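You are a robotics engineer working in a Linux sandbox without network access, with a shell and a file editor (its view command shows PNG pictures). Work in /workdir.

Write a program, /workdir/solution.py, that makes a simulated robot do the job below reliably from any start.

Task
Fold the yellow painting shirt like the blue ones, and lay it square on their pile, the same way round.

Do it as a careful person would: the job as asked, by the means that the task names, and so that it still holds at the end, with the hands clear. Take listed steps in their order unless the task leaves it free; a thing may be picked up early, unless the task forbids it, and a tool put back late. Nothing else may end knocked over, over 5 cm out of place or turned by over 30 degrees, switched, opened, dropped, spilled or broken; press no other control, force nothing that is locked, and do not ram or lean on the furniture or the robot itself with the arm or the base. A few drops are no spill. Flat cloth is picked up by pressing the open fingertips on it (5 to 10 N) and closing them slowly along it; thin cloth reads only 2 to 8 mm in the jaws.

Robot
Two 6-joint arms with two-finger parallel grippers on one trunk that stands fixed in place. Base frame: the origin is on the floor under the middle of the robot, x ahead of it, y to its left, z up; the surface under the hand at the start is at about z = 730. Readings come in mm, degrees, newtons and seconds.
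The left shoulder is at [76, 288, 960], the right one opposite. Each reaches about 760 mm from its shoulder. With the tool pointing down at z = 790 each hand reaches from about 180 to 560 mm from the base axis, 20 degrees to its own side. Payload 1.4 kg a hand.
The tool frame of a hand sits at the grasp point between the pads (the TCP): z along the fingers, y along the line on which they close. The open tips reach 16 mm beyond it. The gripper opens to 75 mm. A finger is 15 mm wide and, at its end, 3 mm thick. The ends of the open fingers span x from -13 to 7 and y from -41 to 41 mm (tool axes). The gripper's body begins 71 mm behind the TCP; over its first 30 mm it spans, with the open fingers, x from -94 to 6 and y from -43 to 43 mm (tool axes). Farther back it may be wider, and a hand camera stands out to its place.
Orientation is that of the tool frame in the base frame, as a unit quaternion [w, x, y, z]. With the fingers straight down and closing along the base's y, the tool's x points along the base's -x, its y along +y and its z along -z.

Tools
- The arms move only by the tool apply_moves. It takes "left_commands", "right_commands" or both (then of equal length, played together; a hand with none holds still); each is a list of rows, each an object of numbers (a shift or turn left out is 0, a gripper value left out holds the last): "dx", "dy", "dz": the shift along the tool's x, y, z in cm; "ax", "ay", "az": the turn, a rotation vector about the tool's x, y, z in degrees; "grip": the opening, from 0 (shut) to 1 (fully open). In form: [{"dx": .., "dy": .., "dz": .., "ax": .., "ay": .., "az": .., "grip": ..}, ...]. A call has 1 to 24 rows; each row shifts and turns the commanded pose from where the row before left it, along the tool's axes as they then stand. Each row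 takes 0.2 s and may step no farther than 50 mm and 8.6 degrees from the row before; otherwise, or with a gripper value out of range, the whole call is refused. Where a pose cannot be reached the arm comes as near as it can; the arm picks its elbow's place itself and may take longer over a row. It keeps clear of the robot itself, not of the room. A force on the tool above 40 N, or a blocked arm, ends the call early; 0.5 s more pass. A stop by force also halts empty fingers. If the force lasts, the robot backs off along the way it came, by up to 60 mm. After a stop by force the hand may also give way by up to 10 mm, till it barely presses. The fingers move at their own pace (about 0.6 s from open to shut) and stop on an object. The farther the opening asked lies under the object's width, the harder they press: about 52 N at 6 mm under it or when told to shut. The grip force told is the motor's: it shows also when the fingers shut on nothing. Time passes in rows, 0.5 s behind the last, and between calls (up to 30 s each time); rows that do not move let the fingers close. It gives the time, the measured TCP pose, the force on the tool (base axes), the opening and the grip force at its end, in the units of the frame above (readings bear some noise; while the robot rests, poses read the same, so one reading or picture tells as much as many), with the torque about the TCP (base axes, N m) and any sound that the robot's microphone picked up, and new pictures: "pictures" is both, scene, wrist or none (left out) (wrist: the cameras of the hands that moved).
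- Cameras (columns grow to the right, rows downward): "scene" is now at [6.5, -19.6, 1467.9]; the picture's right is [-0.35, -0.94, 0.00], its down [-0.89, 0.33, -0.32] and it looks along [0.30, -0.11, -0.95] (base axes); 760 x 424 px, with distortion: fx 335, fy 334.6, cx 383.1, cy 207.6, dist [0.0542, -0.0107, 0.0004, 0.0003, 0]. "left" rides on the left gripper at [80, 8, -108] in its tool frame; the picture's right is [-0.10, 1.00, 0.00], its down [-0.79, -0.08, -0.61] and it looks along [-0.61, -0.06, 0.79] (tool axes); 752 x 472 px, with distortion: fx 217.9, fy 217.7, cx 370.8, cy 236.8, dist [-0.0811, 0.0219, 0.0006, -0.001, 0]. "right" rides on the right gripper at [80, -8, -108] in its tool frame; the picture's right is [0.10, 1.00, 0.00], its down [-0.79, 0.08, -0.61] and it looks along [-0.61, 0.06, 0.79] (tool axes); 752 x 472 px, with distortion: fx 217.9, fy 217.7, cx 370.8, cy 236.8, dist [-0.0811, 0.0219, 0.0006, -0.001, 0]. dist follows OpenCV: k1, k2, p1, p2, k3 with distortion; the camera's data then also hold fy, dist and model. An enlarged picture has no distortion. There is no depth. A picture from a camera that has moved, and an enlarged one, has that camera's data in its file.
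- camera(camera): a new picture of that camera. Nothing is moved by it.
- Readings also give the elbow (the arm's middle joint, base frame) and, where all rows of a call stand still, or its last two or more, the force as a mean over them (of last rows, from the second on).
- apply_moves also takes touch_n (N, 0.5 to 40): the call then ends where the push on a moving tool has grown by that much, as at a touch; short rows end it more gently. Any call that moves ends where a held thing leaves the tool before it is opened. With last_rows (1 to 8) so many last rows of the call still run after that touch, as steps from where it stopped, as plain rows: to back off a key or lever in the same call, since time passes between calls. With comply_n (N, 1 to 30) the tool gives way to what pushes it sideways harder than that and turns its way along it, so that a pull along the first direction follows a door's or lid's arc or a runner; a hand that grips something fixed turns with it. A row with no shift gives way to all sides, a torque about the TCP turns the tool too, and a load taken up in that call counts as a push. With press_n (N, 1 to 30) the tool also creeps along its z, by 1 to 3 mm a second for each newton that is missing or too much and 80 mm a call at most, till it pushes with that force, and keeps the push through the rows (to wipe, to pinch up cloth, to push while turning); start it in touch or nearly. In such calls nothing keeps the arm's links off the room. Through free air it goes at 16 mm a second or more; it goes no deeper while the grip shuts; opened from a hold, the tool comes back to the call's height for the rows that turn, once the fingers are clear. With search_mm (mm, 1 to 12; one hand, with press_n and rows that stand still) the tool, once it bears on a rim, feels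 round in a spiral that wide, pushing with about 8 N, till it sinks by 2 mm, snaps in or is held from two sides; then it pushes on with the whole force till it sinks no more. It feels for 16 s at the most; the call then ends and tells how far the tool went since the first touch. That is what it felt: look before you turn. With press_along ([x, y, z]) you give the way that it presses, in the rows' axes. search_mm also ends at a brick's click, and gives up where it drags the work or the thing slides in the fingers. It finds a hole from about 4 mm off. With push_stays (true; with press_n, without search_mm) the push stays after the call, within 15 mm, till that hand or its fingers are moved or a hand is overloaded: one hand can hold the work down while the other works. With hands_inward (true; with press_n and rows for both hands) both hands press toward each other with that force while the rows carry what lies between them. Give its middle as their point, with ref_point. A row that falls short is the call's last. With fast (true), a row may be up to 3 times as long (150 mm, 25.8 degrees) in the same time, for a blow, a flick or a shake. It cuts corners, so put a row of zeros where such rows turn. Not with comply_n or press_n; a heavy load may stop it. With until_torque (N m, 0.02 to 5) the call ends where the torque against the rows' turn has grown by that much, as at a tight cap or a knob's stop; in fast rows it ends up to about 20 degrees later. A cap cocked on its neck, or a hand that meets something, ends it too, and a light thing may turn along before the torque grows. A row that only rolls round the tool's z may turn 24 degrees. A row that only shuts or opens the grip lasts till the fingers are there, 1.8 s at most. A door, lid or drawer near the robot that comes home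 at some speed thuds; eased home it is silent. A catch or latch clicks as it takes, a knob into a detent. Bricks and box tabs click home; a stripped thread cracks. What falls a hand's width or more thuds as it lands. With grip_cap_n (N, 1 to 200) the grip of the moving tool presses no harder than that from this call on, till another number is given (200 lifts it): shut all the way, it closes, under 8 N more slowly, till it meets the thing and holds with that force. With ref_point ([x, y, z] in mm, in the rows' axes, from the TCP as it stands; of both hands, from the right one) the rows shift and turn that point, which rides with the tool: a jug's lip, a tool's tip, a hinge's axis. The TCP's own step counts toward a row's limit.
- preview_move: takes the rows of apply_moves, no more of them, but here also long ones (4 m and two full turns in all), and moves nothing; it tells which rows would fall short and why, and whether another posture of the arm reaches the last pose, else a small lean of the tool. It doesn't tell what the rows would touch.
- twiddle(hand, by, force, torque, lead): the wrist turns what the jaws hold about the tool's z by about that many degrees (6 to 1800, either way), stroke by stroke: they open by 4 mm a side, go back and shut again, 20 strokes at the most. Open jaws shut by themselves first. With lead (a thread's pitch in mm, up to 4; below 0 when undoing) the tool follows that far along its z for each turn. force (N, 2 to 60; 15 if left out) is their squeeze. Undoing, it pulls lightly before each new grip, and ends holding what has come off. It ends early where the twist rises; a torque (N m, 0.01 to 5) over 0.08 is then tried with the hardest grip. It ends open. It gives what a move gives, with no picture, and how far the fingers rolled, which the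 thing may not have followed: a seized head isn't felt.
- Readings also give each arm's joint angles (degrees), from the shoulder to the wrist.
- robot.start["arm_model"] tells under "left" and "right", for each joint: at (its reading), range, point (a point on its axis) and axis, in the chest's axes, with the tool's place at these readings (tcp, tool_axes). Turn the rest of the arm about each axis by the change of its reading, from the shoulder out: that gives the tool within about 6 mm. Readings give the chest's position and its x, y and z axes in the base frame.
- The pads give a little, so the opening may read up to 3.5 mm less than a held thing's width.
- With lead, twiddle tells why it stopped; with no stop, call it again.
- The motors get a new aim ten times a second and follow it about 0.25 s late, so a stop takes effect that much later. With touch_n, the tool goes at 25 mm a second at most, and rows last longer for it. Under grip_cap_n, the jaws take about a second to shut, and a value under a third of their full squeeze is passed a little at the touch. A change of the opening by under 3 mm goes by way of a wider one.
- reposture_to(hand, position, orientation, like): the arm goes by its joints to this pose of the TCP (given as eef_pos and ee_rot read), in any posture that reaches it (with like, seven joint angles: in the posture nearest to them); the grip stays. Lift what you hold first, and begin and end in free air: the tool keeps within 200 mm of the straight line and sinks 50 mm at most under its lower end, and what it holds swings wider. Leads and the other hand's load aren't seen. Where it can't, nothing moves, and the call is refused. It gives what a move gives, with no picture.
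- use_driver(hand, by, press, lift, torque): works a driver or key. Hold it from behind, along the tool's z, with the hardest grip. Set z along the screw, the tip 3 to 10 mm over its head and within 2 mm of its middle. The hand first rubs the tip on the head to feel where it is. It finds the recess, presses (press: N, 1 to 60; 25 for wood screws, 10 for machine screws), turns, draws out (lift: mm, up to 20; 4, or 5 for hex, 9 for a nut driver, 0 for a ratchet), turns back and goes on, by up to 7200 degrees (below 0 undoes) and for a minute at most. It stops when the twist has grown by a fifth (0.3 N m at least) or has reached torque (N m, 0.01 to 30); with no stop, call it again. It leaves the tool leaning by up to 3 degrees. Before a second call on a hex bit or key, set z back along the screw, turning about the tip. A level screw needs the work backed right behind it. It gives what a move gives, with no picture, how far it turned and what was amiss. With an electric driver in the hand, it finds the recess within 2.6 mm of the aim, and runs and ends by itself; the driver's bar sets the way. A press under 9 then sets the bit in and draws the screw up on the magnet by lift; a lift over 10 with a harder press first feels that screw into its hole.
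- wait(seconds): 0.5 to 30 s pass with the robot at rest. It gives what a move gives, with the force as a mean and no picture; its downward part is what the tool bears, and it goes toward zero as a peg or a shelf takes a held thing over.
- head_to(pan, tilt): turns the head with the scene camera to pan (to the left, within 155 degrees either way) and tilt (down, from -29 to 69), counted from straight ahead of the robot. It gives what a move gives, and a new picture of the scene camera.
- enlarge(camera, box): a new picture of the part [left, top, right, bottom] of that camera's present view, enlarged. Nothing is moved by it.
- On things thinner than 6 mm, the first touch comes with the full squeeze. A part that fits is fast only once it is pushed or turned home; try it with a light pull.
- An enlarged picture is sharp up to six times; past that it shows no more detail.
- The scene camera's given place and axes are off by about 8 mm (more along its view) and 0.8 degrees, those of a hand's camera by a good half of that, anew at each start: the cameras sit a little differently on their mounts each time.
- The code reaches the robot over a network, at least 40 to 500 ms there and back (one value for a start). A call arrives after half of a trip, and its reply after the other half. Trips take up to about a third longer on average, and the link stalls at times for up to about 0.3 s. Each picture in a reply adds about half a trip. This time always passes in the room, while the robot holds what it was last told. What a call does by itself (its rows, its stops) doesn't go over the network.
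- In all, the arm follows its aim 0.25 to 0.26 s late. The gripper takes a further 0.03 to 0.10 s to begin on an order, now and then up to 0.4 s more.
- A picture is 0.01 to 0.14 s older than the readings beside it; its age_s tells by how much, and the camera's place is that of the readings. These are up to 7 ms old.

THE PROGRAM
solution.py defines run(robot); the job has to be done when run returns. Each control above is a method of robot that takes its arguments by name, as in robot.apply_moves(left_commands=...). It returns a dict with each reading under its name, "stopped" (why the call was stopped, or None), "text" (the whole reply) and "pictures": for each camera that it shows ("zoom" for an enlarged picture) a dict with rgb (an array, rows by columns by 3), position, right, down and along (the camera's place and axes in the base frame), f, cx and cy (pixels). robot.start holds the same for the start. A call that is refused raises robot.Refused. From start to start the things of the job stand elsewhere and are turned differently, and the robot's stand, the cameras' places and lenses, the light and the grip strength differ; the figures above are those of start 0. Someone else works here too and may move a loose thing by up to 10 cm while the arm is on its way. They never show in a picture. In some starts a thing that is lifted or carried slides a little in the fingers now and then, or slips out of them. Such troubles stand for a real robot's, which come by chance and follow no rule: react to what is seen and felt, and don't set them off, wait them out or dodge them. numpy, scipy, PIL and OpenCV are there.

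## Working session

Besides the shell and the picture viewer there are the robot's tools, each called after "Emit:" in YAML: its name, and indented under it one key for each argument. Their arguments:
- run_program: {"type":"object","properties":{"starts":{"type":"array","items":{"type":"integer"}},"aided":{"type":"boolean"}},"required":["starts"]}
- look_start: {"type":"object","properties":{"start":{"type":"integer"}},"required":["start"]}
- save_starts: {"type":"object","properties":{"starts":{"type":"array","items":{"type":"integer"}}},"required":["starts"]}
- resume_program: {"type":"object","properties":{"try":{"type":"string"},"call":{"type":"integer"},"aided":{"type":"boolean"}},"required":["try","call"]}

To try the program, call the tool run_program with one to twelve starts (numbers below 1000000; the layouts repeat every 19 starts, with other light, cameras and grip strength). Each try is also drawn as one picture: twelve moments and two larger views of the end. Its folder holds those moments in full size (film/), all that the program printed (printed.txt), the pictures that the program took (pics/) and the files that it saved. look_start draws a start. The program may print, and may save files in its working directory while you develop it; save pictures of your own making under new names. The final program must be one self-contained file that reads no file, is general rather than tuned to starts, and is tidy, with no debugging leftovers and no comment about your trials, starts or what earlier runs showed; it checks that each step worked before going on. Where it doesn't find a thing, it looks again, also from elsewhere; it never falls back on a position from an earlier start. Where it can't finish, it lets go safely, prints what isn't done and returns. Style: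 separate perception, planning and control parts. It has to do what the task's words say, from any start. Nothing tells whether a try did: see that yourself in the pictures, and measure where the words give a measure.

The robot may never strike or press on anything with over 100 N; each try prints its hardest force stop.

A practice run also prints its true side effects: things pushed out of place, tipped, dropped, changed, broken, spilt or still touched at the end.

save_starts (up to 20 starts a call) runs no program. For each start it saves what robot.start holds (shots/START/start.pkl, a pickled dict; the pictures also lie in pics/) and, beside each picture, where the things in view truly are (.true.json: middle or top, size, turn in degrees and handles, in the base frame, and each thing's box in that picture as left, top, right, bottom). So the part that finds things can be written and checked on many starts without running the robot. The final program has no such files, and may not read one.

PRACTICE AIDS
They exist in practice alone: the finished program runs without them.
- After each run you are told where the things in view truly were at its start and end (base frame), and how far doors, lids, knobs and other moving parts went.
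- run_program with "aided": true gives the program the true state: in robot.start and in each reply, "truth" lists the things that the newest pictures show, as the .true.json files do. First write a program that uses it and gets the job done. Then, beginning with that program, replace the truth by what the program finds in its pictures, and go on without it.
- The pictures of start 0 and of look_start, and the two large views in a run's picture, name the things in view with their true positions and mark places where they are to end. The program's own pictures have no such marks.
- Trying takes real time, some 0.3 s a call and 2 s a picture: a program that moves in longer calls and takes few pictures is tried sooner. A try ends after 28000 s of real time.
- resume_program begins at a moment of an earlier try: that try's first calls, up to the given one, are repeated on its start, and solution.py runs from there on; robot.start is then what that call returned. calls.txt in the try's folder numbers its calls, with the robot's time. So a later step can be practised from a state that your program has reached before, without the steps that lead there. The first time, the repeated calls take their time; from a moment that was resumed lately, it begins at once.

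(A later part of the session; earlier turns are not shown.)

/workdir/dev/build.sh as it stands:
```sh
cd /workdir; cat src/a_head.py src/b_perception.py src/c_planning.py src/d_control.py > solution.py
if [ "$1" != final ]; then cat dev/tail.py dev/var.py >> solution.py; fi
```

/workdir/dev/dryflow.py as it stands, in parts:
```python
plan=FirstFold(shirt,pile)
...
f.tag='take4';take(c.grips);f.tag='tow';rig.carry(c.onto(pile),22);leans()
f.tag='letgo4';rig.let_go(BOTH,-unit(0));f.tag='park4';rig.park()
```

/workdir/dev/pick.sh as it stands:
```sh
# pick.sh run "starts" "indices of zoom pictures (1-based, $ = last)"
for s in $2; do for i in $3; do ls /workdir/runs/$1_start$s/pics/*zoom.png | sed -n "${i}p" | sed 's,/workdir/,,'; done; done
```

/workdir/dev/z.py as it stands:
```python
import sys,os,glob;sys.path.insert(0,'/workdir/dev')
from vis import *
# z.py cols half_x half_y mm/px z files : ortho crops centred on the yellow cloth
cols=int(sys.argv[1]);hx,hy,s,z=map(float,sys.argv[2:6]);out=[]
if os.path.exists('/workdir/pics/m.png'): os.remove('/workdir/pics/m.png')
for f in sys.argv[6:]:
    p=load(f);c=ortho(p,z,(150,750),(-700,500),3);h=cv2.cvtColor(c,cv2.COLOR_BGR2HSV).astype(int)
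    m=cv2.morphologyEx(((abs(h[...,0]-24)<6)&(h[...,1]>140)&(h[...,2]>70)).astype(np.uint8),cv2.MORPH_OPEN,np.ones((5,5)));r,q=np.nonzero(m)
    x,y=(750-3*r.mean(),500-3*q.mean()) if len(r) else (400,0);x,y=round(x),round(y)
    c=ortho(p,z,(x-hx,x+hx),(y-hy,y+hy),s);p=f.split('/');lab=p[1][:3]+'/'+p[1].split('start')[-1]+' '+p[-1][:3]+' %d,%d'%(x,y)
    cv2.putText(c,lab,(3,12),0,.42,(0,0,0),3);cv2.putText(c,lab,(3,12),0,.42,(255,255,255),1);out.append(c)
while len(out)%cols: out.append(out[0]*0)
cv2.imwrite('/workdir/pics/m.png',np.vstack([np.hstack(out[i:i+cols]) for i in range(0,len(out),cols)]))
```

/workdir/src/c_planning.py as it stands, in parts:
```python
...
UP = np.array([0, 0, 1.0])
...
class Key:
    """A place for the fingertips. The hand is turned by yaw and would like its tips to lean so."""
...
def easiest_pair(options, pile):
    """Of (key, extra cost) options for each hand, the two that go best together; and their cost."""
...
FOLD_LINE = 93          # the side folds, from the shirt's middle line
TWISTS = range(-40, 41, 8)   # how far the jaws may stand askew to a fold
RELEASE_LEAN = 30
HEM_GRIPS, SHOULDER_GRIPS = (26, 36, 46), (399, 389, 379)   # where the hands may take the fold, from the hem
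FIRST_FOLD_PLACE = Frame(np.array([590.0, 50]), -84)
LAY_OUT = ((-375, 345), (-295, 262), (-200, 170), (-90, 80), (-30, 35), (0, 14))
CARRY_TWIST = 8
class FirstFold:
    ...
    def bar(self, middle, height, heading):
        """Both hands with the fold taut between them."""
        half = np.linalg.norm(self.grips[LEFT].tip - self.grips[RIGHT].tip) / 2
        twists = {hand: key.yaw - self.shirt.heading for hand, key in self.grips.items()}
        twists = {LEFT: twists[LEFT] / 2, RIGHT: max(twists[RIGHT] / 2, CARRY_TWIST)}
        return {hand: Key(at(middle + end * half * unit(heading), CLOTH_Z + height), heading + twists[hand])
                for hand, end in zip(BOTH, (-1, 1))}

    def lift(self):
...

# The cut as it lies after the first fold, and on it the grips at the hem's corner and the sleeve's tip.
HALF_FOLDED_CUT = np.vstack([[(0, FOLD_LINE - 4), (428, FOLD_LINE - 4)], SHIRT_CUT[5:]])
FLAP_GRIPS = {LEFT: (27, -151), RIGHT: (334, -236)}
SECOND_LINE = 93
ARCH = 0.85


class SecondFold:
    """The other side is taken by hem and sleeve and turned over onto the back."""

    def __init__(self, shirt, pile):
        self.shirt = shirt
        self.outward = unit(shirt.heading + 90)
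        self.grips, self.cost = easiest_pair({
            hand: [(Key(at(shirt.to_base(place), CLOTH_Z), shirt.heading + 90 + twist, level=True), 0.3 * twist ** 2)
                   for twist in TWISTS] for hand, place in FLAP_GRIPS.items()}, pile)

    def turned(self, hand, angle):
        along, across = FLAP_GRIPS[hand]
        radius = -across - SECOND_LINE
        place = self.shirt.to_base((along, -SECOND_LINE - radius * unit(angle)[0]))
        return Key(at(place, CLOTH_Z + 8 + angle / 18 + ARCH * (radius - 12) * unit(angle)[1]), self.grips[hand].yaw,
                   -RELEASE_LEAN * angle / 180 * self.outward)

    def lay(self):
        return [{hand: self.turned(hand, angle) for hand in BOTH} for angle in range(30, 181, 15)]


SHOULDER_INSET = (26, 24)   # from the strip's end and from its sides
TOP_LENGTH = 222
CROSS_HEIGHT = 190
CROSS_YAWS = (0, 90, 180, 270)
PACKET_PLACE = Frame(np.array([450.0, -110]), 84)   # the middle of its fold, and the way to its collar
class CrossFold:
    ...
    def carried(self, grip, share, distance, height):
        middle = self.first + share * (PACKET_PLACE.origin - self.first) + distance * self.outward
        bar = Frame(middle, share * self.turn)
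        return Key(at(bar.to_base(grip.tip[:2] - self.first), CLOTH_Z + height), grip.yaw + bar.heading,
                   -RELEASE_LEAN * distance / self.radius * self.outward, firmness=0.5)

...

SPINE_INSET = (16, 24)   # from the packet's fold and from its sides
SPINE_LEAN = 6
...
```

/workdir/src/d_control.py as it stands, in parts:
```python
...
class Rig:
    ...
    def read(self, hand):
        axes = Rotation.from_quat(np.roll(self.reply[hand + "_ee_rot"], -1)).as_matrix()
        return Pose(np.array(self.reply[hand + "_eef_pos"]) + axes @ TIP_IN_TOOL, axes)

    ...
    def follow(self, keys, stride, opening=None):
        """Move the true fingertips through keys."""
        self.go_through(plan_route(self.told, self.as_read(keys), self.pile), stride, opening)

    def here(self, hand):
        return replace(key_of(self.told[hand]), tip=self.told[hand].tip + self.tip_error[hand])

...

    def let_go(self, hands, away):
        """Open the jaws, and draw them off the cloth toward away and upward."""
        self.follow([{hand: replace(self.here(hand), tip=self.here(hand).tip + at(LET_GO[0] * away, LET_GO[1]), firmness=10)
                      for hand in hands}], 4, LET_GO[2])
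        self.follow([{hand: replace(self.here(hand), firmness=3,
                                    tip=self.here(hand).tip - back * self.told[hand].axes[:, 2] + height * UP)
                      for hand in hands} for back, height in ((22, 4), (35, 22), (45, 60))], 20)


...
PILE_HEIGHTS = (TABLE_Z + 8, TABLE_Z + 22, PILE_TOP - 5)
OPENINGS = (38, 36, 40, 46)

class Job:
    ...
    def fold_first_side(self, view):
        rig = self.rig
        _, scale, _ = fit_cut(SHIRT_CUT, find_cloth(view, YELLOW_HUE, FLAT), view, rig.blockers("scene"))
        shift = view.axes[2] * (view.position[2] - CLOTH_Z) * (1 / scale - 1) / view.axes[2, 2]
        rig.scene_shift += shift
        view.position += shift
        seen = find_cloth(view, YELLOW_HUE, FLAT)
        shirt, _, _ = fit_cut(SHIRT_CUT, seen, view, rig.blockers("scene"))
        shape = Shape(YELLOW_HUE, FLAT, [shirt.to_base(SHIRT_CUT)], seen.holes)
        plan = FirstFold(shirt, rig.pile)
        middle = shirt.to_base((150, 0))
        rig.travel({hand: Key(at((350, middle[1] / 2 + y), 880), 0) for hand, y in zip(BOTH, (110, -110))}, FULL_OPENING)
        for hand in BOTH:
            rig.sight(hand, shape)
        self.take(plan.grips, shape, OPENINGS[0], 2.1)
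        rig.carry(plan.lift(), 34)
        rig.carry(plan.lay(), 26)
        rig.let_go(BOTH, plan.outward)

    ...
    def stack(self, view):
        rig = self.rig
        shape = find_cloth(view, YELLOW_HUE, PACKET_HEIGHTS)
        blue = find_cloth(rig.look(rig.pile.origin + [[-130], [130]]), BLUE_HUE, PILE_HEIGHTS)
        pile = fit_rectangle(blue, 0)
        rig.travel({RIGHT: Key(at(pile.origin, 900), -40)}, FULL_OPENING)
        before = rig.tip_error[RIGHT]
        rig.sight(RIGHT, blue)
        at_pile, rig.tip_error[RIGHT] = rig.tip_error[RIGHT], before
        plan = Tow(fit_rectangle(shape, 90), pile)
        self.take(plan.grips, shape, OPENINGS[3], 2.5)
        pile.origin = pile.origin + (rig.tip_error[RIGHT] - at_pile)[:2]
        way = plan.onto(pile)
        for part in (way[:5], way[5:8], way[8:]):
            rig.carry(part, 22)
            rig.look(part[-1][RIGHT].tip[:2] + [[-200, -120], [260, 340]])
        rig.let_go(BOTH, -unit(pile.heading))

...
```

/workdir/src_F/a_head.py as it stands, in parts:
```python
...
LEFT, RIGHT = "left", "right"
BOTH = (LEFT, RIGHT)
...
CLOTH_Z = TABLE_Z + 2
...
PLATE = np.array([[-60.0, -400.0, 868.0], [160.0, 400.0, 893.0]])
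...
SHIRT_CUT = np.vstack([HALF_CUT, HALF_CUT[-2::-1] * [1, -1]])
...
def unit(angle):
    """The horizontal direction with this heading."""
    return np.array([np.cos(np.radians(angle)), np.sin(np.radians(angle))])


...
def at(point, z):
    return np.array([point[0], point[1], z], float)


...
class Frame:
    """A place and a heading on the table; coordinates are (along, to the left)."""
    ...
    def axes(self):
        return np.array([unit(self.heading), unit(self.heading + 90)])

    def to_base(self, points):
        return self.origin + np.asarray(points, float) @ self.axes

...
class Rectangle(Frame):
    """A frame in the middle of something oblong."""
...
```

```bash
cd /workdir && python3 - <<'EOF'
p='src/c_planning.py';s=open(p).read()
s=s.replace('''        twists = {LEFT: twists[LEFT] / 2, RIGHT: max(twists[RIGHT] / 2, CARRY_TWIST)}
''','''        twists = {LEFT: twists[LEFT] / 2, RIGHT: max(twists[RIGHT] / 2, CARRY_TWIST)}
        nearest = np.interp(height, (220, 320), PLATE[1, 0] + np.array([58, 20]))
        middle = np.maximum(middle, (nearest + half * abs(unit(heading)[0]), -np.inf))
''')
old=s[s.index('# The cut as it lies after'):s.index('SHOULDER_INSET =')]
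new='''# The cut as it lies after the first fold, and on it the grips at the hem's corner and the sleeve's tip.
HALF_FOLDED_CUT = np.vstack([[(0, FOLD_LINE - 4), (428, FOLD_LINE - 4)], SHIRT_CUT[5:]])
FLAP_GRIPS = {LEFT: (24, -148), RIGHT: (330, -236)}
FLAP_ENDS = {LEFT: (-56, 12), RIGHT: (22, 18)}   # where they are set down: across, and how high
FLAP_ARCHES = {LEFT: 26, RIGHT: 80}


class SecondFold:
    """The other side is taken by hem and sleeve and turned over onto the back."""

    def __init__(self, shirt, pile):
        self.shirt = shirt
        self.outward = unit(shirt.heading + 90)
        self.grips, self.cost = easiest_pair({
            hand: [(Key(at(shirt.to_base(place), CLOTH_Z), shirt.heading + yaw + twist, level=True), twist ** 2)
                   for twist in TWISTS] for (hand, place), yaw in zip(FLAP_GRIPS.items(), (0, 180))}, pile)

    def turned(self, hand, angle):
        (along, first), (last, height) = FLAP_GRIPS[hand], FLAP_ENDS[hand]
        share = (1 - unit(angle)[0]) / 2
        place = self.shirt.to_base((along, first + share * (last - first)))
        return Key(at(place, CLOTH_Z + height + FLAP_ARCHES[hand] * unit(angle)[1]), self.grips[hand].yaw,
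                   -RELEASE_LEAN * share * self.outward)

    def lay(self):
        return [{hand: self.turned(hand, angle) for hand in BOTH} for angle in range(30, 181, 15)]


'''
s=s.replace(old,new)
s=s.replace("CROSS_YAWS = (0, 90, 180, 270)","CROSS_YAWS = (90,)\nCROSS_LEAN = 55")
s=s.replace("-RELEASE_LEAN * distance / self.radius","-CROSS_LEAN * distance / self.radius")
s=s.replace("FIRST_FOLD_PLACE = Frame(np.array([590.0, 50]), -84)","FIRST_FOLD_PLACE = Frame(np.array([565.0, 50]), -84)")
s=s.replace("LAY_OUT = ((-375, 345), (-295, 262)","LAY_OUT = ((-360, 335), (-290, 258)")
open(p,'w').write(s)
p='src/d_control.py';s=open(p).read()
old=s[s.index('    def let_go'):s.index('# ====',s.index('    def let_go'))]
new='''    def let_go(self, hands, stroke):
        """Open the jaws while they stroke the cloth's edge outward, and draw them off."""
        self.follow([{hand: replace(self.here(hand), tip=self.here(hand).tip + at(stroke, 0), firmness=10)
                      for hand in hands}], max(4, np.linalg.norm(stroke) / 5), 28)
        self.follow([{hand: replace(self.here(hand), firmness=3,
                                    tip=self.here(hand).tip - back * self.told[hand].axes[:, 2] + height * UP)
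                      for hand in hands} for back, height in ((22, 4), (35, 22), (45, 60))], 20)


'''
s=s.replace(old,new)
for i in range(3): s=s.replace("rig.let_go(BOTH, plan.outward)","rig.let_go(BOTH, STROKES[%d] * plan.outward)"%i,1)
s=s.replace("rig.let_go(BOTH, -unit(pile.heading))","rig.let_go(BOTH, -STROKES[3] * unit(pile.heading))")
s=s.replace("OPENINGS = (38, 36, 40, 46)","OPENINGS = (38, 30, 40, 46)\nSTROKES = (10, 40, 10, 10)")
open(p,'w').write(s)
EOF
cat dev/dry2.py dev/dryall.sh
```

```text
# offline check of the motions: fake robot, fake perception
import sys,pickle,json,numpy as np,time
from scipy.spatial.transform import Rotation as Rot
np.set_printoptions(precision=0,suppress=True,linewidth=200)
def dry(st,over={},move=(0,0),quiet=False):
    import types;M=types.ModuleType('sol');sys.modules['sol']=M;G=M.__dict__
    exec(''.join(open(f'/workdir/src/{f}.py').read() for f in('a_head','b_perception','c_planning','d_control')),G)
    V={};exec(open('/workdir/dev/var.py').read(),V);G.update(V['_VARIANTS'].get(st,{}));G.update(over)
    T=json.load(open(f'/workdir/shots/{st}/pics/000_scene.true.json'))['things'];y=[t for t in T if 'yellow' in t['name']][0];pc=np.array([t for t in T if 'folded' in t['name']][0]['centre'][:2])
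    c=np.array(y['own_corners'])[:,:2];o=(c[0]+c[1])/2;shirt=M.Frame(o+move,M.heading_of(np.array(y['neck'][:2])-o));pile=M.Rectangle(pc-[5,0],0,214,178);out=[]
    class Fake:
        def __init__(s):
            s.start=pickle.load(open(f'/workdir/shots/{st}/start.pkl','rb'));s.r=dict(s.start);s.c={h:(np.array(s.r[h+'_eef_pos']),Rot.from_quat(np.roll(s.r[h+'_ee_rot'],-1)).as_matrix()) for h in M.BOTH};s.tag=''
        def apply_moves(s,left_commands=None,right_commands=None,**k):
            rows={h:v for h,v in(('left',left_commands),('right',right_commands)) if v};n=len(next(iter(rows.values())));w={};s.r=dict(s.r)
            def rec(k,v,lim,x=''):
                if v<lim and (k not in w or v<w[k][0]): w[k]=(v,x)
            for i in range(n):
                S={}
                for h in s.c:
                    p,R=s.c[h]
                    if h in rows:
                        r=rows[h][i];d=np.array([r.get(a,0)*10 for a in('dx','dy','dz')]);a=[r.get(a,0) for a in('ax','ay','az')];assert np.linalg.norm(d)<50*(1+2*k.get("fast",0)) and np.linalg.norm(a)<8.6*(1+2*k.get("fast",0))
                        p=p+R@d;R=R@Rot.from_rotvec(a,degrees=True).as_matrix();s.c[h]=(p,R)
                        if 'grip' in r: s.r[h+'_width']=max(r['grip']*75,5)
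                    tip=p+R@M.TIP_IN_TOOL;low=tip[2]<728
                    if not low: s.r[h+'_eef_pos']=p;s.r[h+'_ee_rot']=np.roll(Rot.from_matrix(R).as_quat(),1)
                    A=M.Postures(h,tip,R);B=S[h]=A.balls[0];x=(tip,M.key_of(M.Pose(tip,R)).lean)
                    rec('ik'+h[0],A.margin[0],5,x);rec('slab'+h[0],(np.linalg.norm(B-np.clip(B,*M.PLATE),axis=1)-M.RADII).min(),15,x);rec('tab'+h[0],(B[:,2]-M.RADII).min()-730+50*low,10,x)
                    rec('wall'+h[0],382+pc[0]-max((B[:,0]+M.RADII).max(),tip[0]+12),12,x);rec('door'+h[0],500-(B[:,1]+M.RADII).max(),10,x)
                rec('arms',(np.linalg.norm(S['left'][:,None]-S['right'],axis=2)-M.RADII-M.RADII[:,None]).min(),14,x)
            s.r['t']+=n*.2+.7
            if w: out.append('   !! %s '%s.tag+' '.join('%s %.0f %s%s'%(k,v[0],*v[1]) for k,v in w.items()))
            return s.r
    f=Fake();rig=M.Rig(f);rig.pile=pile;t0=time.time()
    exec(open('/workdir/dev/dryflow.py').read(),dict(G,f=f,rig=rig,shirt=shirt,pile=pile,out=out,ALL=st in(3,8)))
    print('== %d t%.0f cpu%.0f'%(st,f.r['t'],time.time()-t0),'\n'.join(out))
if __name__=='__main__':
    for st in sys.argv[1:] or range(19): dry(int(st))
cd /workdir; export OMP_NUM_THREADS=1
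python3 dev/dry2.py ${1:-0 1 2 3 4 5 6 7 8 9} > /tmp/a.txt 2>&1 & python3 dev/dry2.py ${2:-10 11 12 13 14 15 16 17 18} > /tmp/b.txt 2>&1; wait; cat /tmp/a.txt /tmp/b.txt | awk '{k=$1" "$2" "$3} k!=p{print} {p=k}'
```

```bash
cd /workdir && cat dev/dryflow.py; sed -i 's/let_go(BOTH,\([a-z]*\.outward\))/let_go(BOTH,20*\1)/; s/let_go(BOTH,-unit/let_go(BOTH,-10*unit/' dev/dryflow.py; sh dev/dryall.sh "0 3" "8 12"
```

```text
plan=FirstFold(shirt,pile)
out.append('A%d %s'%(plan.cost,[int(round(k.yaw-shirt.heading)) for k in plan.grips.values()]))
def take(g): rig.travel({h:k.raised(HOVER) for h,k in g.items()},40);rig.pinch(g,40,2)
def leans(): out[0]+=' '+''.join(str(key_of(rig.told[h]).lean.round().astype(int)) for h in BOTH)
def show(n,c): out[0]+=' | %s%d %s'%(n,c.cost,''.join('(%d %d %s)'%(k.tip[0],k.yaw,k.lean.round().astype(int)) for k in c.grips.values()))
f.tag='park';rig.park()
f.tag='look';rig.travel({hand: Key(at((350, shirt.origin[1] / 2 + y), 880), 0) for hand, y in zip(BOTH, (110, -110))})
f.tag='take1';take(plan.grips)
f.tag='lift';rig.carry(plan.lift(),34);f.tag='out';rig.carry(plan.lay(),26);leans()
f.tag='letgo1';rig.let_go(BOTH,plan.outward);f.tag='park1';rig.park()
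half=Frame(FIRST_FOLD_PLACE.to_base((-212,-93)),FIRST_FOLD_PLACE.heading)
for n,c in ((2,SecondFold(half,pile)),(3,CrossFold(Rectangle(half.to_base((216,0)),half.heading,432,182),pile))) if ALL else ():
    show('',c);f.tag='take%d'%n;take(c.grips);f.tag='lay%d'%n;rig.carry(c.lay(),26);leans();f.tag='letgo%d'%n;rig.let_go(BOTH,c.outward);f.tag='park%d'%n;rig.park()
f.tag='pile';rig.travel({RIGHT: Key(at(pile.origin, 900), -40)})
c=Tow(Rectangle(PACKET_PLACE.to_base((111,0)),PACKET_PLACE.heading,222,184),pile);show('T',c)
f.tag='take4';take(c.grips);f.tag='tow';rig.carry(c.onto(pile),22);leans()
f.tag='letgo4';rig.let_go(BOTH,-unit(0));f.tag='park4';rig.park()
== 0 t57 cpu16 A584 [24, 0] [0 0][8 2] | T942 (384 2 [40  7])(519 -30 [ 30 -11]) [-11 -66][ 11 -35]
   !! take4 arms 13 [ 499. -110.  704.][ 26. -13.]
   !! tow ikl 5 [ 206. -415.  798.][-11. -66.]
   !! letgo4 ikl 4 [ 196. -415.  798.][-15. -67.]
== 3 t104 cpu29 A435 [8, 16] [0 0][8 2] | 0 (305 -84 [0 0])(250 96 [0 0]) [-28  -3][-5 12] | 1490 (426 -2 [40 -1])(559 -26 [ 29 -14]) [ 49 -16][ 45 -14] | T942 (384 2 [40  7])(519 -30 [ 30 -11]) [ 13 -63][  3 -32]
   !! take1 arms 12 [656. -85. 802.][39. 10.]
   !! take4 arms 13 [ 499. -110.  704.][ 26. -13.]
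   !! tow tabl 8 [ 388. -400.  832.][ 33. -74.] ikl 2 [ 370. -410.  828.][ 30. -73.]
   !! letgo4 ikl 5 [ 253. -415.  798.][ 12. -63.]
== 8 t104 cpu29 A444 [8, 16] [0 0][8 2] | 0 (305 -84 [0 0])(250 96 [0 0]) [-28  -3][-5 12] | 1490 (426 -2 [40 -1])(559 -26 [ 29 -14]) [ 49 -16][ 45 -14] | T942 (384 2 [40  7])(519 -30 [ 30 -11]) [ 16 -58][  3 -32]
   !! take4 arms 13 [ 499. -110.  704.][ 26. -13.]
== 12 t58 cpu15 A466 [24, 8] [0 0][8 2] | T942 (384 2 [40  7])(519 -30 [ 30 -11]) [ 13 -63][  3 -32]
   !! take4 arms 13 [ 499. -110.  704.][ 26. -13.]
   !! tow tabl 8 [ 388. -400.  832.][ 33. -74.] ikl 2 [ 370. -410.  828.][ 30. -73.]
   !! letgo4 ikl 5 [ 253. -415.  798.][ 12. -63.]
```

```bash
cd /workdir && python3 - <<'EOF'
p='src/c_planning.py';s=open(p).read()
old=s[s.index('SHOULDER_INSET ='):s.index('SPINE_INSET =')]
new='''SHOULDER_GRIP = (400, 24)   # from the hem, and from the strip's sides
PACKET_END_Y = 100          # the strip is first drawn along till its hem is here, in reach of both hands
CROSS_WAY = ((345, 110), (250, 130), (170, 130), (110, 85), (50, 28))   # from the hem, and how high
CROSS_YAWS = (90,)
CROSS_LEAN = 40


class CrossFold:
    """The strip is taken by its shoulders and its upper half turned over onto the lower."""

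    def __init__(self, strip, pile):
        self.hem = Frame(strip.to_base((-strip.length / 2, 0)), strip.heading)
        self.outward = -self.hem.axes[0]
        half = strip.width / 2 - SHOULDER_GRIP[1]
        self.sides = {LEFT: -half, RIGHT: half}
        self.grips, self.cost = easiest_pair({
            hand: [(Key(at(self.hem.to_base((SHOULDER_GRIP[0], side)), CLOTH_Z + 2), strip.heading + yaw + twist,
                        level=True), 0.8 * twist ** 2) for yaw in CROSS_YAWS for twist in TWISTS]
            for hand, side in self.sides.items()}, pile)

    def lay(self):
        drawn = max(0, self.hem.origin[1] - PACKET_END_Y)
        way = [(SHOULDER_GRIP[0], 45)] + [(along + drawn, height) for along, height in CROSS_WAY]
        return [{hand: Key(at(self.hem.to_base((along, self.sides[hand])), CLOTH_Z + height), grip.yaw,
                           grip.lean - CROSS_LEAN * np.clip(1.25 - (along - drawn) / 200, 0, 1) * self.outward)
                 for hand, grip in self.grips.items()} for along, height in way]


'''
s=s.replace(old,new)
s=s.replace("FIRST_FOLD_PLACE = Frame(np.array([565.0, 50]), -84)","FIRST_FOLD_PLACE = Frame(np.array([585.0, 30]), -97)")
open(p,'w').write(s)
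s=open('dev/dryflow.py').read()
s=s.replace("Rectangle(PACKET_PLACE.to_base((111,0)),PACKET_PLACE.heading,222,184)","Rectangle(half.to_base((half.origin[1]-PACKET_END_Y+95,0)),half.heading+180,218,184)")
open('dev/dryflow.py','w').write(s)
EOF
sh dev/dryall.sh "0 3" "8 13"
```

```text
== 0 t58 cpu16 A584 [24, 0] [12 -3][0 4] | T962 (409 -15 [40 -5])(544 17 [33 16]) [-13 -67][34 -7]
   !! tow tabl 7 [ 206. -415.  798.][-13. -67.]
   !! letgo4 tabl 7 [ 196. -415.  798.][-17. -66.]
== 3 t104 cpu26 A435 [8, 16] [12 -1][0 4] | 0 (368 -97 [0 0])(244 83 [0 0]) [-20   2][-6 17] | 1110 (403 1 [40  1])(536 -31 [ 31 -19]) [ 52 -11][ 45 -18] | T962 (409 -15 [40 -5])(544 17 [33 16]) [  7 -66][34 -7]
   !! take1 arms 12 [656. -85. 802.][39. 10.]
   !! take3 arms 13 [ 516. -160.  704.][ 27. -19.]
   !! tow ikl 4 [ 370. -409.  828.][ 25. -76.]
== 8 t104 cpu29 A444 [8, 16] [12 -1][0 4] | 0 (368 -97 [0 0])(244 83 [0 0]) [-20   2][-6 17] | 1110 (403 1 [40  1])(536 -31 [ 31 -19]) [ 52 -11][ 45 -18] | T962 (409 -15 [40 -5])(544 17 [33 16]) [  1 -53][  4 -38]
   !! take3 arms 13 [ 516. -160.  704.][ 27. -19.]
== 13 t59 cpu16 A894 [16, 16] [12  0][0 4] | T962 (409 -15 [40 -5])(544 17 [33 16]) [-18 -42][-9  0]
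   !! tow arms 9 [ 249. -399.  818.][ 11. -23.]
```

```bash
cd /workdir && cat > dev/var.py <<'EOF'
STEPS=slice(0,3)
_c=dict(FLAP_GRIPS={'left':(24,-151),'right':(332,-241)});_d=dict(FLAP_GRIPS={'left':(24,-160),'right':(330,-250)},FLAP_ENDS={'left':(-48,12),'right':(32,18)})
_lo=dict(CROSS_WAY=((365,80),(250,90),(150,85),(90,60),(50,28)));_hi=dict(CROSS_WAY=((345,110),(250,165),(195,170),(120,95),(50,28)))
_x=dict(CROSS_YAWS=(0,180),CROSS_LEAN=80)
_VARIANTS={
0:dict(OPENINGS=(38,30,36),STROKES=(10,40,40)),
1:dict(OPENINGS=(38,30,36),STROKES=(10,10,40),**_lo),
2:dict(OPENINGS=(38,24,36),STROKES=(10,40,40),**_c,**_hi),
4:dict(OPENINGS=(38,36,36),STROKES=(10,40,10),**_d),
6:dict(OPENINGS=(38,30,36),STROKES=(10,40,10),**_x),
7:dict(OPENINGS=(38,36,36),STROKES=(10,10,10),**_d,**_x,**_lo),
}
EOF
sed -i 's/ALL=st in(3,8)/ALL=st in(3,8,6)/' dev/dry2.py; sh dev/dryall.sh "6" "7"; sh dev/build.sh
```

```text
== 6 t103 cpu31 A503 [24, 8] [12 -3][0 4] | 0 (368 -97 [0 0])(244 83 [0 0]) [-20   2][-6 17] | 144 (403 -97 [ -3 -24])(536 -97 [ 1 12]) [ -6 -48][-7 45] | T962 (409 -15 [40 -5])(544 17 [33 16]) [-13 -67][34 -7]
   !! lay3 ikr -4 [560.  43. 760.][-7. 45.]
   !! letgo3 ikr -6 [563.  63. 760.][-7. 45.]
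   !! park3 ikr -2 [561.  23. 894.][-3. 41.]
   !! tow tabl 7 [ 206. -415.  798.][-13. -67.]
   !! letgo4 tabl 7 [ 196. -415.  798.][-17. -66.]
== 7 t58 cpu18 A496 [0, 16] [12 -1][0 4] | T962 (409 -15 [40 -5])(544 17 [33 16]) [  1 -53][  4 -38]
```

```bash
cd /workdir && sed -i 's/6:dict(OPENINGS=(38,30,36),STROKES=(10,40,10),\*\*_x)/6:dict(OPENINGS=(38,30,36),STROKES=(10,60,60))/; s/\*\*_d,\*\*_x,/**_d,/' dev/var.py; sh dev/build.sh
```

```text
(no output)
```

Emit:
run_program:
  starts: [19,20,21,23,25,26]
  aided: true

```text
start 19: the program ran to its end; ended at 106 s after 53 calls; force stops 0; side effects: class shirt is still touched; picture: runs/017_start19/film.png
truly, at the start (base frame, mm): yellow painting shirt middle [406.0, -83.0, 732.0], its own corners (two of the hem, then the upper outer ends) [[167.0, 73.0, 732.0], [182.0, -260.0, 732.0], [532.0, -330.0, 733.0], [509.0, 174.0, 733.0]], the middle of its top edge [609.0, -74.0, 732.0], 100% lying open; folded painting shirt middle [308.0, -483.0, 761.0], turned -89.0 degrees; folded painting shirt middle [306.0, -480.0, 740.0], turned -91.0 degrees
truly, at the end (base frame, mm): yellow painting shirt middle [500.0, -4.0, 737.0], its own corners (two of the hem, then the upper outer ends) [[472.0, 209.0, 750.0], [526.0, 220.0, 745.0], [428.0, -102.0, 733.0], [543.0, -111.0, 747.0]], the middle of its top edge [487.0, -192.0, 732.0], 49% lying open; folded painting shirt middle [306.0, -480.0, 740.0], turned -91.0 degrees; folded painting shirt middle [308.0, -483.0, 761.0], turned -89.0 degrees
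^^^^^^^^^^^^^^^^^^^^^^^^^^^^^
  File "solution.py", line 899, in take
    rig.pinch(grips, opening, thinnest)
    ~~~~~~~~~^^^^^^^^^^^^^^^^^^^^^^^^^^
  File "solution.py", line 855, in pinch
    raise Trouble("the cloth could not be pinched up")
<run_path>.Trouble: the cloth could not be pinched up

start 20: the program ran to its end; ended at 110 s after 51 calls; force stops 0; side effects: none; picture: runs/017_start20/film.png
truly, at the start (base frame, mm): yellow painting shirt middle [416.0, 80.0, 732.0], its own corners (two of the hem, then the upper outer ends) [[196.0, 262.0, 732.0], [174.0, -70.0, 732.0], [514.0, -179.0, 733.0], [547.0, 324.0, 733.0]], the middle of its top edge [619.0, 67.0, 732.0], 100% lying open; folded painting shirt middle [308.0, -383.0, 761.0], turned -89.0 degrees; folded painting shirt middle [306.0, -380.0, 740.0], turned -91.0 degrees
truly, at the end (base frame, mm): yellow painting shirt middle [491.0, -18.0, 746.0], its own corners (two of the hem, then the upper outer ends) [[460.0, 106.0, 746.0], [512.0, 85.0, 739.0], [443.0, -5.0, 743.0], [507.0, -59.0, 748.0]], the middle of its top edge [493.0, 14.0, 758.0], 27% lying open
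(plan_route(self.told, self.as_read(keys), self.pile), stride, opening)
    ~~~~~~~~~~~~~~~^^^^^^^^^^^^^^^^^^^^^^^^^^^^^^^^^^^^^^^^^^^^^^^^^^^^^^^^^^^^^^^^^^^^^^^
  File "solution.py", line 799, in go_through
    raise Trouble("a place was out of reach")
<run_path>.Trouble: a place was out of reach

start 21: the program ran to its end; ended at 124 s after 57 calls; force stops 0; side effects: class shirt is still touched; picture: runs/017_start21/film.png
truly, at the start (base frame, mm): yellow painting shirt middle [470.0, -23.0, 732.0], its own corners (two of the hem, then the upper outer ends) [[263.0, 173.0, 732.0], [218.0, -156.0, 732.0], [549.0, -289.0, 733.0], [618.0, 211.0, 733.0]], the middle of its top edge [671.0, -51.0, 732.0], 100% lying open; folded painting shirt middle [358.0, -483.0, 761.0], turned -89.0 degrees; folded painting shirt middle [356.0, -480.0, 740.0], turned -91.0 degrees
truly, at the end (base frame, mm): yellow painting shirt middle [481.0, -7.0, 739.0], its own corners (two of the hem, then the upper outer ends) [[437.0, 198.0, 740.0], [501.0, 216.0, 748.0], [423.0, -131.0, 734.0], [514.0, -86.0, 762.0]], the middle of its top edge [515.0, -161.0, 732.0], 46% lying open; folded painting shirt middle [356.0, -480.0, 740.0], turned -91.0 degrees; folded painting shirt middle [358.0, -483.0, 761.0], turned -89.0 degrees
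truly, parts that move: door lever turns from 0 (shut) to 40 (open) degrees: -0 at the start, -0 to -0 on the way, -0 at the end
^^^^^^^^^^^^^^^^^^^^^^^^^^^^^
  File "solution.py", line 899, in take
    rig.pinch(grips, opening, thinnest)
    ~~~~~~~~~^^^^^^^^^^^^^^^^^^^^^^^^^^
  File "solution.py", line 855, in pinch
    raise Trouble("the cloth could not be pinched up")
<run_path>.Trouble: the cloth could not be pinched up

start 23: the program ran to its end; ended at 114 s after 58 calls; force stops 0; side effects: class shirt is still touched; picture: runs/017_start23/film.png
truly, at the start (base frame, mm): yellow painting shirt middle [440.0, 7.0, 732.0], its own corners (two of the hem, then the upper outer ends) [[201.0, 162.0, 732.0], [217.0, -170.0, 732.0], [567.0, -239.0, 732.0], [542.0, 265.0, 733.0]], the middle of its top edge [643.0, 17.0, 732.0], 100% lying open; folded painting shirt middle [308.0, -483.0, 761.0], turned -89.0 degrees; folded painting shirt middle [306.0, -480.0, 740.0], turned -91.0 degrees
truly, at the end (base frame, mm): yellow painting shirt middle [464.0, -18.0, 751.0], its own corners (two of the hem, then the upper outer ends) [[396.0, 65.0, 742.0], [434.0, 84.0, 749.0], [462.0, 18.0, 779.0], [438.0, -12.0, 734.0]], the middle of its top edge [537.0, 30.0, 795.0], 26% lying open
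truly, parts that move: door lever turns from 0 (shut) to 40 (open) degrees: -0 at the start, -0 to -0 on the way, -0 at the end
(plan_route(self.told, self.as_read(keys), self.pile), stride, opening)
    ~~~~~~~~~~~~~~~^^^^^^^^^^^^^^^^^^^^^^^^^^^^^^^^^^^^^^^^^^^^^^^^^^^^^^^^^^^^^^^^^^^^^^^
  File "solution.py", line 799, in go_through
    raise Trouble("a place was out of reach")
<run_path>.Trouble: a place was out of reach

start 25: the program ran to its end; ended at 100 s after 49 calls; force stops 0; side effects: class shirt is still touched; picture: runs/017_start25/film.png
truly, at the start (base frame, mm): yellow painting shirt middle [428.0, -54.0, 732.0], its own corners (two of the hem, then the upper outer ends) [[220.0, 141.0, 732.0], [177.0, -189.0, 732.0], [509.0, -319.0, 733.0], [574.0, 181.0, 733.0]], the middle of its top edge [629.0, -80.0, 732.0], 100% lying open; folded painting shirt middle [308.0, -483.0, 761.0], turned -89.0 degrees; folded painting shirt middle [306.0, -480.0, 740.0], turned -91.0 degrees
truly, at the end (base frame, mm): yellow painting shirt middle [496.0, 11.0, 737.0], its own corners (two of the hem, then the upper outer ends) [[489.0, 236.0, 744.0], [528.0, 235.0, 746.0], [417.0, -101.0, 735.0], [539.0, -99.0, 753.0]], the middle of its top edge [477.0, -184.0, 732.0], 48% lying open; folded painting shirt middle [308.0, -483.0, 761.0], turned -89.0 degrees; folded painting shirt middle [306.0, -480.0, 740.0], turned -91.0 degrees
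^^^^^^^^^^^^^^^^^^^^^^^^^^^^^^^^^^^^^^^^^^^^^^^^^^^^^^^^^^^^^^^^^^^^^^^^^^^^^^^^^^^^^^
  File "solution.py", line 793, in go_through
    raise Trouble(hindrance)
<run_path>.Trouble: stopped in row 3 (left hand): the arm was blocked (hand on the other arm); the commanded pose is now the measured one

start 26: the program ran to its end; ended at 21 s after 12 calls; force stops 0; side effects: none; picture: runs/017_start26/film.png
truly, at the start (base frame, mm): yellow painting shirt middle [420.0, 84.0, 732.0], its own corners (two of the hem, then the upper outer ends) [[179.0, 237.0, 732.0], [199.0, -96.0, 732.0], [549.0, -161.0, 733.0], [520.0, 343.0, 733.0]], the middle of its top edge [623.0, 96.0, 732.0], 100% lying open; folded painting shirt middle [358.0, -383.0, 761.0], turned -89.0 degrees; folded painting shirt middle [356.0, -380.0, 740.0], turned -91.0 degrees
truly, at the end (base frame, mm): yellow painting shirt middle [420.0, 84.0, 732.0], its own corners (two of the hem, then the upper outer ends) [[179.0, 237.0, 732.0], [199.0, -96.0, 732.0], [549.0, -161.0, 733.0], [520.0, 343.0, 733.0]], the middle of its top edge [623.0, 96.0, 732.0], 100% lying open; folded painting shirt middle [356.0, -380.0, 740.0], turned -91.0 degrees; folded painting shirt middle [358.0, -383.0, 761.0], turned -89.0 degrees
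truly, parts that move: door lever turns from 0 (shut) to 40 (open) degrees: -0 at the start, -0 to -0 on the way, -0 at the end
 aim in aims.items()}, 12, pushes=True)
                     ^^^^^^^^^^^^^^^^^^^^^^^^^^^^^^^^^^^^^^^^^^^^^^^^
  File "solution.py", line 793, in go_through
    raise Trouble(hindrance)
<run_path>.Trouble: stopped in row 2 (right hand): the arm was blocked; the commanded pose is now the measured one
```

```bash
cd /workdir; for s in 19 20 21 23 25; do echo == $s; sed -n '/fit_rectangle Y/,/Traceback/p' runs/017_start$s/log.txt | cut -c1-170 | head -24; done; tail -n 40 runs/017_start26/log.txt | head -14 | cut -c1-170; python3 dev/z.py 5 200 280 1.5 735 $(for i in 4 6; do sh dev/pick.sh 017 "19 20 21 23 25" $i; done)
```

```text
== 19
     fit_rectangle Y [492.4  36.5] h-94.7 425x178
35 83s travel/take | l [414. -99. 807.] F[-8. 27.  2.] w34.8 | r [ 551. -219.  813.] F[  1. -16.   1.] w36.0
     locate_hand [ 6.1 10.7  0. ] [ 0.  -0.  -1.9] q1.00
     locate_hand [ 0.7 -8.  -0. ] [ 0.   0.  -1.4] q1.00
38 86s press/pinch | l [ 414. -103.  758.] F[-8. 20. 12.] w34.4 | r [ 552. -221.  748.] F[  3. -13.   4.] w35.7
39 87s press/pinch | l [ 414. -102.  758.] F[-3. 11. 13.] w34.5 | r [ 551. -221.  748.] F[  1. -15.   5.] w35.9
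40 88s shut/pinch | l [ 418. -114.  754.] F[-4. 15. 11.] w1.6 | r [ 551. -214.  745.] F[  0. -14.   5.] w0.0
41 89s shut/pinch | l [ 418. -116.  760.] F[2. 2. 3.] w1.6 | r [ 549. -214.  748.] F[ -0. -14.  -5.] w0.0
42 91s press/pinch | l [ 416. -104.  760.] F[-3. 10. 12.] w38.7 | r [ 548. -224.  749.] F[ -8. -18.   5.] w40.9
43 92s press/pinch | l [ 415. -104.  759.] F[-2. 12. 13.] w38.9 | r [ 548. -225.  749.] F[ -4. -14.   6.] w41.1
44 94s shut/pinch | l [ 420. -114.  754.] F[-0.  7. 10.] w2.1 | r [ 552. -213.  745.] F[  1. -12.   4.] w0.0
45 95s shut/pinch | l [ 421. -113.  757.] F[-2.  8.  5.] w2.1 | r [ 550. -212.  747.] F[ -0. -11.  -5.] w0.0
46 97s press/pinch | l [ 414. -103.  764.] F[-4.  9. 15.] w43.6 | r [ 544. -225.  750.] F[-10. -19.   5.] w45.1
47 98s press/pinch | l [ 413. -102.  763.] F[-2.  7. 15.] w43.6 | r [ 544. -226.  751.] F[  0. -11.   5.] w45.1
48 99s shut/pinch | l [ 419. -112.  754.] F[-2. 11. 10.] w2.4 | r [ 551. -210.  745.] F[  1. -10.   4.] w0.0
49 100s shut/pinch | l [ 419. -115.  758.] F[2. 2. 5.] w2.2 | r [ 550. -211.  748.] F[13. -7. -8.] w0.0
50 102s press/pinch | r [ 541. -223.  751.] F[-11. -15.   6.] w50.5
51 103s press/pinch | r [ 541. -223.  750.] F[ -6. -13.  10.] w50.5
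52 105s shut/pinch | r [ 547. -211.  745.] F[  3. -12.   6.] w0.0
53 106s shut/pinch | r [ 548. -211.  747.] F[  4. -10.  -6.] w0.0
Traceback (most recent call last):
== 20
     fit_rectangle Y [494.7  37.3] h-97.3 423x177
35 84s travel/take | l [ 387. -157.  825.] F[-3. 11.  0.] w36.4 | r [ 505. -152.  869.] F[ 1. -1.  2.] w35.6
36 84s travel/take | l [ 398. -172.  814.] F[-2.  4.  1.] w36.4 | r [ 504. -146.  829.] F[-0. -2. -0.] w35.6
     locate_hand [-15.1   6.5  -0. ] [ 0.   0.  -4.6] q1.00
     locate_hand [-12.7   4.9  -0. ] [ 0.   0.  -0.8] q1.00
39 88s press/pinch | l [ 417. -181.  760.] F[-6. 12.  9.] w36.4 | r [ 516. -149.  756.] F[-2. -0.  4.] w35.6
40 89s press/pinch | l [ 416. -179.  760.] F[ 1. -4.  5.] w36.0 | r [ 515. -149.  755.] F[-7. -4.  7.] w35.6
41 90s shut/pinch | l [ 416. -174.  760.] F[-0. -2.  6.] w2.0 | r [ 519. -146.  755.] F[0. 1. 6.] w3.2
42 91s shut/pinch | l [ 418. -174.  762.] F[-7. 14.  4.] w2.0 | r [ 515. -149.  763.] F[ 0.  0. -4.] w3.2
43 93s press/pinch | l [ 421. -181.  760.] F[ 2. -6.  5.] w41.2
44 94s press/pinch | l [ 420. -182.  760.] F[ 4. -9.  4.] w41.2
45 95s shut/pinch | l [ 418. -179.  759.] F[-1.  4.  7.] w4.0
46 96s shut/pinch | l [ 421. -178.  762.] F[ 1. -3.  1.] w4.0
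47 102s carry/fold_across | l [437.   8. 782.] F[-1. -3. -1.] w3.6 | r [536.  52. 798.] F[-4. -2.  2.] w3.2
      > left hand out of reach, approached as far as the arm can: row 19 (row 19: the arm would meet the other arm; short by 14.0 mm and 3.0 degrees)
      > right hand out of reach, approached as far as the arm can: row 19 (row 19: the arm would meet the other arm; short by 11.0 mm and 3.0 degrees)
48 103s let_go/fold_across | l [434.  11. 780.] F[ 0. -6.  1.] w27.6 | r [540.  70. 799.] F[-7. -6.  2.] w28.4
      > right hand out of reach, approached as far as the arm can: row 2 (row 2: the arm would meet the other arm; short by 3.0 mm and 1.0 degrees)
49 105s let_go/fold_across | l [400.  32. 851.] F[ 2. -1. -5.] w27.6 | r [507.  80. 878.] F[ 0.  2. -1.] w28.4
50 109s travel/park | l [395.  40. 924.] F[-4. -3. -2.] w27.6 | r [503.  62. 951.] F[ 9. 13.  1.] w28.4
      > left hand out of reach, approached as far as the arm can: row 4 (row 4: the arm would meet the other arm; short by 5.0 mm and 7.0 degrees)
51 110s travel/park | l [383.  32. 937.] F[-1. -9.  1.] w27.2 | r [503.  48. 963.] F[10. 14. -1.] w28.4
      > right hand out of reach, approached as far as the arm can: row 1 (row 1: the arm would meet the other arm; short by 13.0 mm and 1.0 degrees)
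Traceback (most recent call last):
== 21
     fit_rectangle Y [494.   36.8] h-94.7 428x182
39 97s travel/take | l [413. -72. 803.] F[-2.  9.  3.] w34.2 | r [ 549. -206.  820.] F[ -2. -19.  -3.] w36.4
     locate_hand [ 8.6  5.  -0. ] [ 0.  -0.  -2.9] q1.00
     locate_hand [-5.1  0.9 -0. ] [ 0.   0.  -0.9] q1.00
42 100s press/pinch | l [403. -84. 751.] F[-7. 16. 13.] w34.2 | r [ 554. -203.  758.] F[  2. -14.   6.] w36.4
43 102s press/pinch | l [403. -84. 751.] F[-2.  8. 13.] w34.4 | r [ 554. -202.  754.] F[ 10. -14.   3.] w36.4
44 103s shut/pinch | l [402. -97. 748.] F[-3.  9. 11.] w0.6 | r [ 553. -188.  750.] F[  4. -10.   2.] w0.0
45 104s shut/pinch | l [ 400. -114.  752.] F[ 2. -1.  1.] w1.7 | r [ 558. -171.  755.] F[ 0. -5. -4.] w0.0
46 106s press/pinch | l [ 406. -151.  750.] F[-5.  8.  6.] w41.4 | r [ 546. -137.  750.] F[-9. -5.  4.] w40.6
47 107s press/pinch | l [ 405. -151.  749.] F[-0. -1.  6.] w41.4 | r [ 546. -137.  749.] F[-0.  1. 10.] w40.3
48 109s shut/pinch | l [ 407. -148.  748.] F[-4. 10.  8.] w4.2 | r [ 548. -133.  749.] F[-4. -1.  6.] w2.0
49 111s shut/pinch | l [ 406. -149.  755.] F[  7. -13.  -2.] w4.2 | r [ 544. -137.  756.] F[-6. -3.  1.] w2.0
50 112s press/pinch | r [ 546. -138.  752.] F[-3. -2.  3.] w45.4
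51 114s press/pinch | r [ 546. -137.  751.] F[ 1.  2. 10.] w45.4
52 116s shut/pinch | r [ 550. -134.  751.] F[1. 1. 8.] w1.4
53 118s shut/pinch | r [ 545. -137.  758.] F[10.  4. -4.] w0.8
54 119s press/pinch | r [ 548. -137.  752.] F[1. 1. 3.] w50.7
55 121s press/pinch | r [ 548. -136.  750.] F[3. 2. 8.] w50.7
56 122s shut/pinch | r [ 549. -135.  749.] F[-0.  0.  8.] w0.0
57 124s shut/pinch | r [ 544. -138.  760.] F[-0.  1. -3.] w0.0
Traceback (most recent call last):
== 23
     fit_rectangle Y [491.9  43.2] h-98.2 425x174
39 86s travel/take | l [391. -47. 796.] F[-2. 12.  4.] w34.4 | r [ 515. -205.  828.] F[ -4. -23.  -2.] w35.8
     locate_hand [-13.   30.7  -0. ] [ 0.   0.  -4.4] q1.00
     locate_hand [-8.4 -3.4 -0. ] [ 0.   0.  -0.6] q1.00
42 88s press/pinch | l [401. -62. 763.] F[-6. 14. 16.] w34.2 | r [ 536. -200.  754.] F[  4. -17.  -0.] w35.7
43 90s press/pinch | l [402. -62. 764.] F[ 0.  2. 14.] w34.2 | r [ 536. -200.  753.] F[ -3. -17.   2.] w35.5
44 91s shut/pinch | l [403. -78. 757.] F[-4. 12. 12.] w0.0 | r [ 538. -188.  751.] F[  6. -14.   2.] w0.0
45 92s shut/pinch | l [404. -79. 760.] F[-4. 10.  8.] w0.0 | r [ 538. -189.  756.] F[ 16. -10. -12.] w0.0
46 94s press/pinch | l [406. -72. 763.] F[-7. 15. 17.] w38.6 | r [ 541. -200.  754.] F[  4. -18.  -1.] w41.3
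47 94s press/pinch | l [405. -71. 764.] F[-9. 19. 15.] w38.7 | r [ 540. -200.  754.] F[ 10. -15.   2.] w41.3
48 96s shut/pinch | l [ 410. -129.  759.] F[1. 2. 7.] w0.0 | r [ 533. -153.  751.] F[ 4. -4.  4.] w0.0
49 97s shut/pinch | l [ 413. -150.  761.] F[-4. 11.  3.] w0.0 | r [ 518. -125.  763.] F[-2. -1. -1.] w0.0
50 98s press/pinch | l [ 411. -159.  757.] F[ 1. -2.  6.] w45.8 | r [ 518. -122.  755.] F[-0. -0.  4.] w46.1
51 100s press/pinch | l [ 411. -158.  757.] F[  5. -10.   6.] w45.8 | r [ 518. -123.  754.] F[2. 1. 7.] w46.1
52 101s shut/pinch | l [ 411. -151.  756.] F[-1.  1. 10.] w5.9 | r [ 522. -118.  753.] F[7. 4. 6.] w2.2
53 103s shut/pinch | l [ 412. -153.  760.] F[ 2. -3.  2.] w2.9 | r [ 516. -123.  764.] F[ 2.  0. -2.] w1.9
54 104s press/pinch | r [ 518. -122.  754.] F[-1. -0.  4.] w51.2
55 105s press/pinch | r [ 517. -121.  752.] F[ 0. -0. 10.] w51.2
56 107s shut/pinch | r [ 517. -122.  752.] F[ 1.  1. 10.] w4.5
57 108s shut/pinch | r [ 516. -124.  761.] F[ 0.  0. -1.] w4.3
58 114s carry/fold_across | l [436.  24. 790.] F[-3. -0.  4.] w2.7 | r [533.  44. 802.] F[1. 1. 0.] w4.3
      > right hand out of reach, approached as far as the arm can: row 18 (row 18: the arm would meet the other arm; short by 14.0 mm and 1.0 degrees)
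Traceback (most recent call last):
== 25
     fit_rectangle Y [507.6  29.3] h-93.3 425x163
35 81s travel/take | l [436. -96. 807.] F[-8. 27.  4.] w34.7 | r [ 555. -235.  809.] F[ 11. -12.  -3.] w36.2
     locate_hand [ 1.2 28.3 -0. ] [ 0.   0.  -4.1] q1.00
     locate_hand [ 18.2 -19.3  -0. ] [-0.   0.  -0.5] q1.00
38 84s press/pinch | l [ 427. -101.  760.] F[-6. 15. 16.] w34.0 | r [ 560. -245.  760.] F[  1. -21.   6.] w36.2
39 86s press/pinch | l [ 426. -101.  759.] F[-6. 16. 14.] w34.0 | r [ 557. -245.  758.] F[  7. -22.   1.] w36.2
40 87s shut/pinch | l [ 426. -112.  754.] F[-6. 17. 12.] w0.0 | r [ 552. -234.  754.] F[ 11. -16.  -1.] w0.0
41 88s shut/pinch | l [ 427. -112.  757.] F[-9. 20.  8.] w0.0 | r [ 552. -232.  754.] F[  0. -21.  -3.] w0.0
42 90s press/pinch | l [427. -97. 760.] F[-5. 14. 16.] w39.2 | r [ 554. -240.  752.] F[  3. -20.  -2.] w40.9
43 91s press/pinch | l [426. -97. 760.] F[ 2.  5. 15.] w39.2 | r [ 551. -240.  748.] F[ 11. -17.   1.] w40.7
44 92s shut/pinch | l [ 428. -112.  754.] F[-2.  9. 13.] w0.0 | r [ 551. -227.  744.] F[  5. -16.   1.] w0.0
45 93s shut/pinch | l [ 429. -112.  758.] F[-9. 23.  8.] w0.0 | r [ 550. -227.  747.] F[ 16. -11. -10.] w0.0
46 95s press/pinch | l [ 427. -101.  762.] F[-6. 16. 17.] w43.7 | r [ 547. -244.  749.] F[ -1. -20.   3.] w45.4
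47 96s press/pinch | l [ 426. -100.  761.] F[-9. 24. 18.] w43.7 | r [ 546. -244.  748.] F[ -4. -21.   5.] w45.4
48 98s shut/pinch | l [ 431. -115.  755.] F[ 4. -0. 13.] w0.0 | r [ 549. -230.  743.] F[  2. -16.   3.] w0.0
49 100s shut/pinch | l [ 431. -103.  760.] F[ 2. -4.  0.] w0.0 | r [ 550. -237.  745.] F[-1. -1.  1.] w0.0
      > stops so far: 1
      > stopped in row 3 (left hand): the arm was blocked (hand on the other arm); the commanded pose is now the measured one
Traceback (most recent call last):
8 17s travel/take | l [226. -23. 819.] F[0. 1. 2.] w38.1 | r [588. -16. 810.] F[-4. -2.  2.] w38.1
     locate_hand [3.1 1.2 6.4] [-1.1 -0.7 -0.3] q0.77
     locate_hand [-2.6 -4.9 16.9] [ 0.5 -0.3  0.9] q1.00
11 20s press/pinch | l [223. -24. 766.] F[-5.  5.  2.] w38.1 | r [588. -16. 748.] F[-3. -1.  1.] w38.1
      > right hand out of reach, approached as far as the arm can: row 5 (row 5: the arm is stretched; short by 6.0 mm and 2.0 degrees)
12 21s press/pinch | l [223. -20. 784.] F[-0.  1.  0.] w38.1 | r [564. -28. 733.] F[ 1.  1. -5.] w38.1
      > stops so far: 1
      > stopped in row 2 (right hand): the arm was blocked; the commanded pose is now the measured one
Traceback (most recent call last):
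  File "solution.py", line 1018, in run
```

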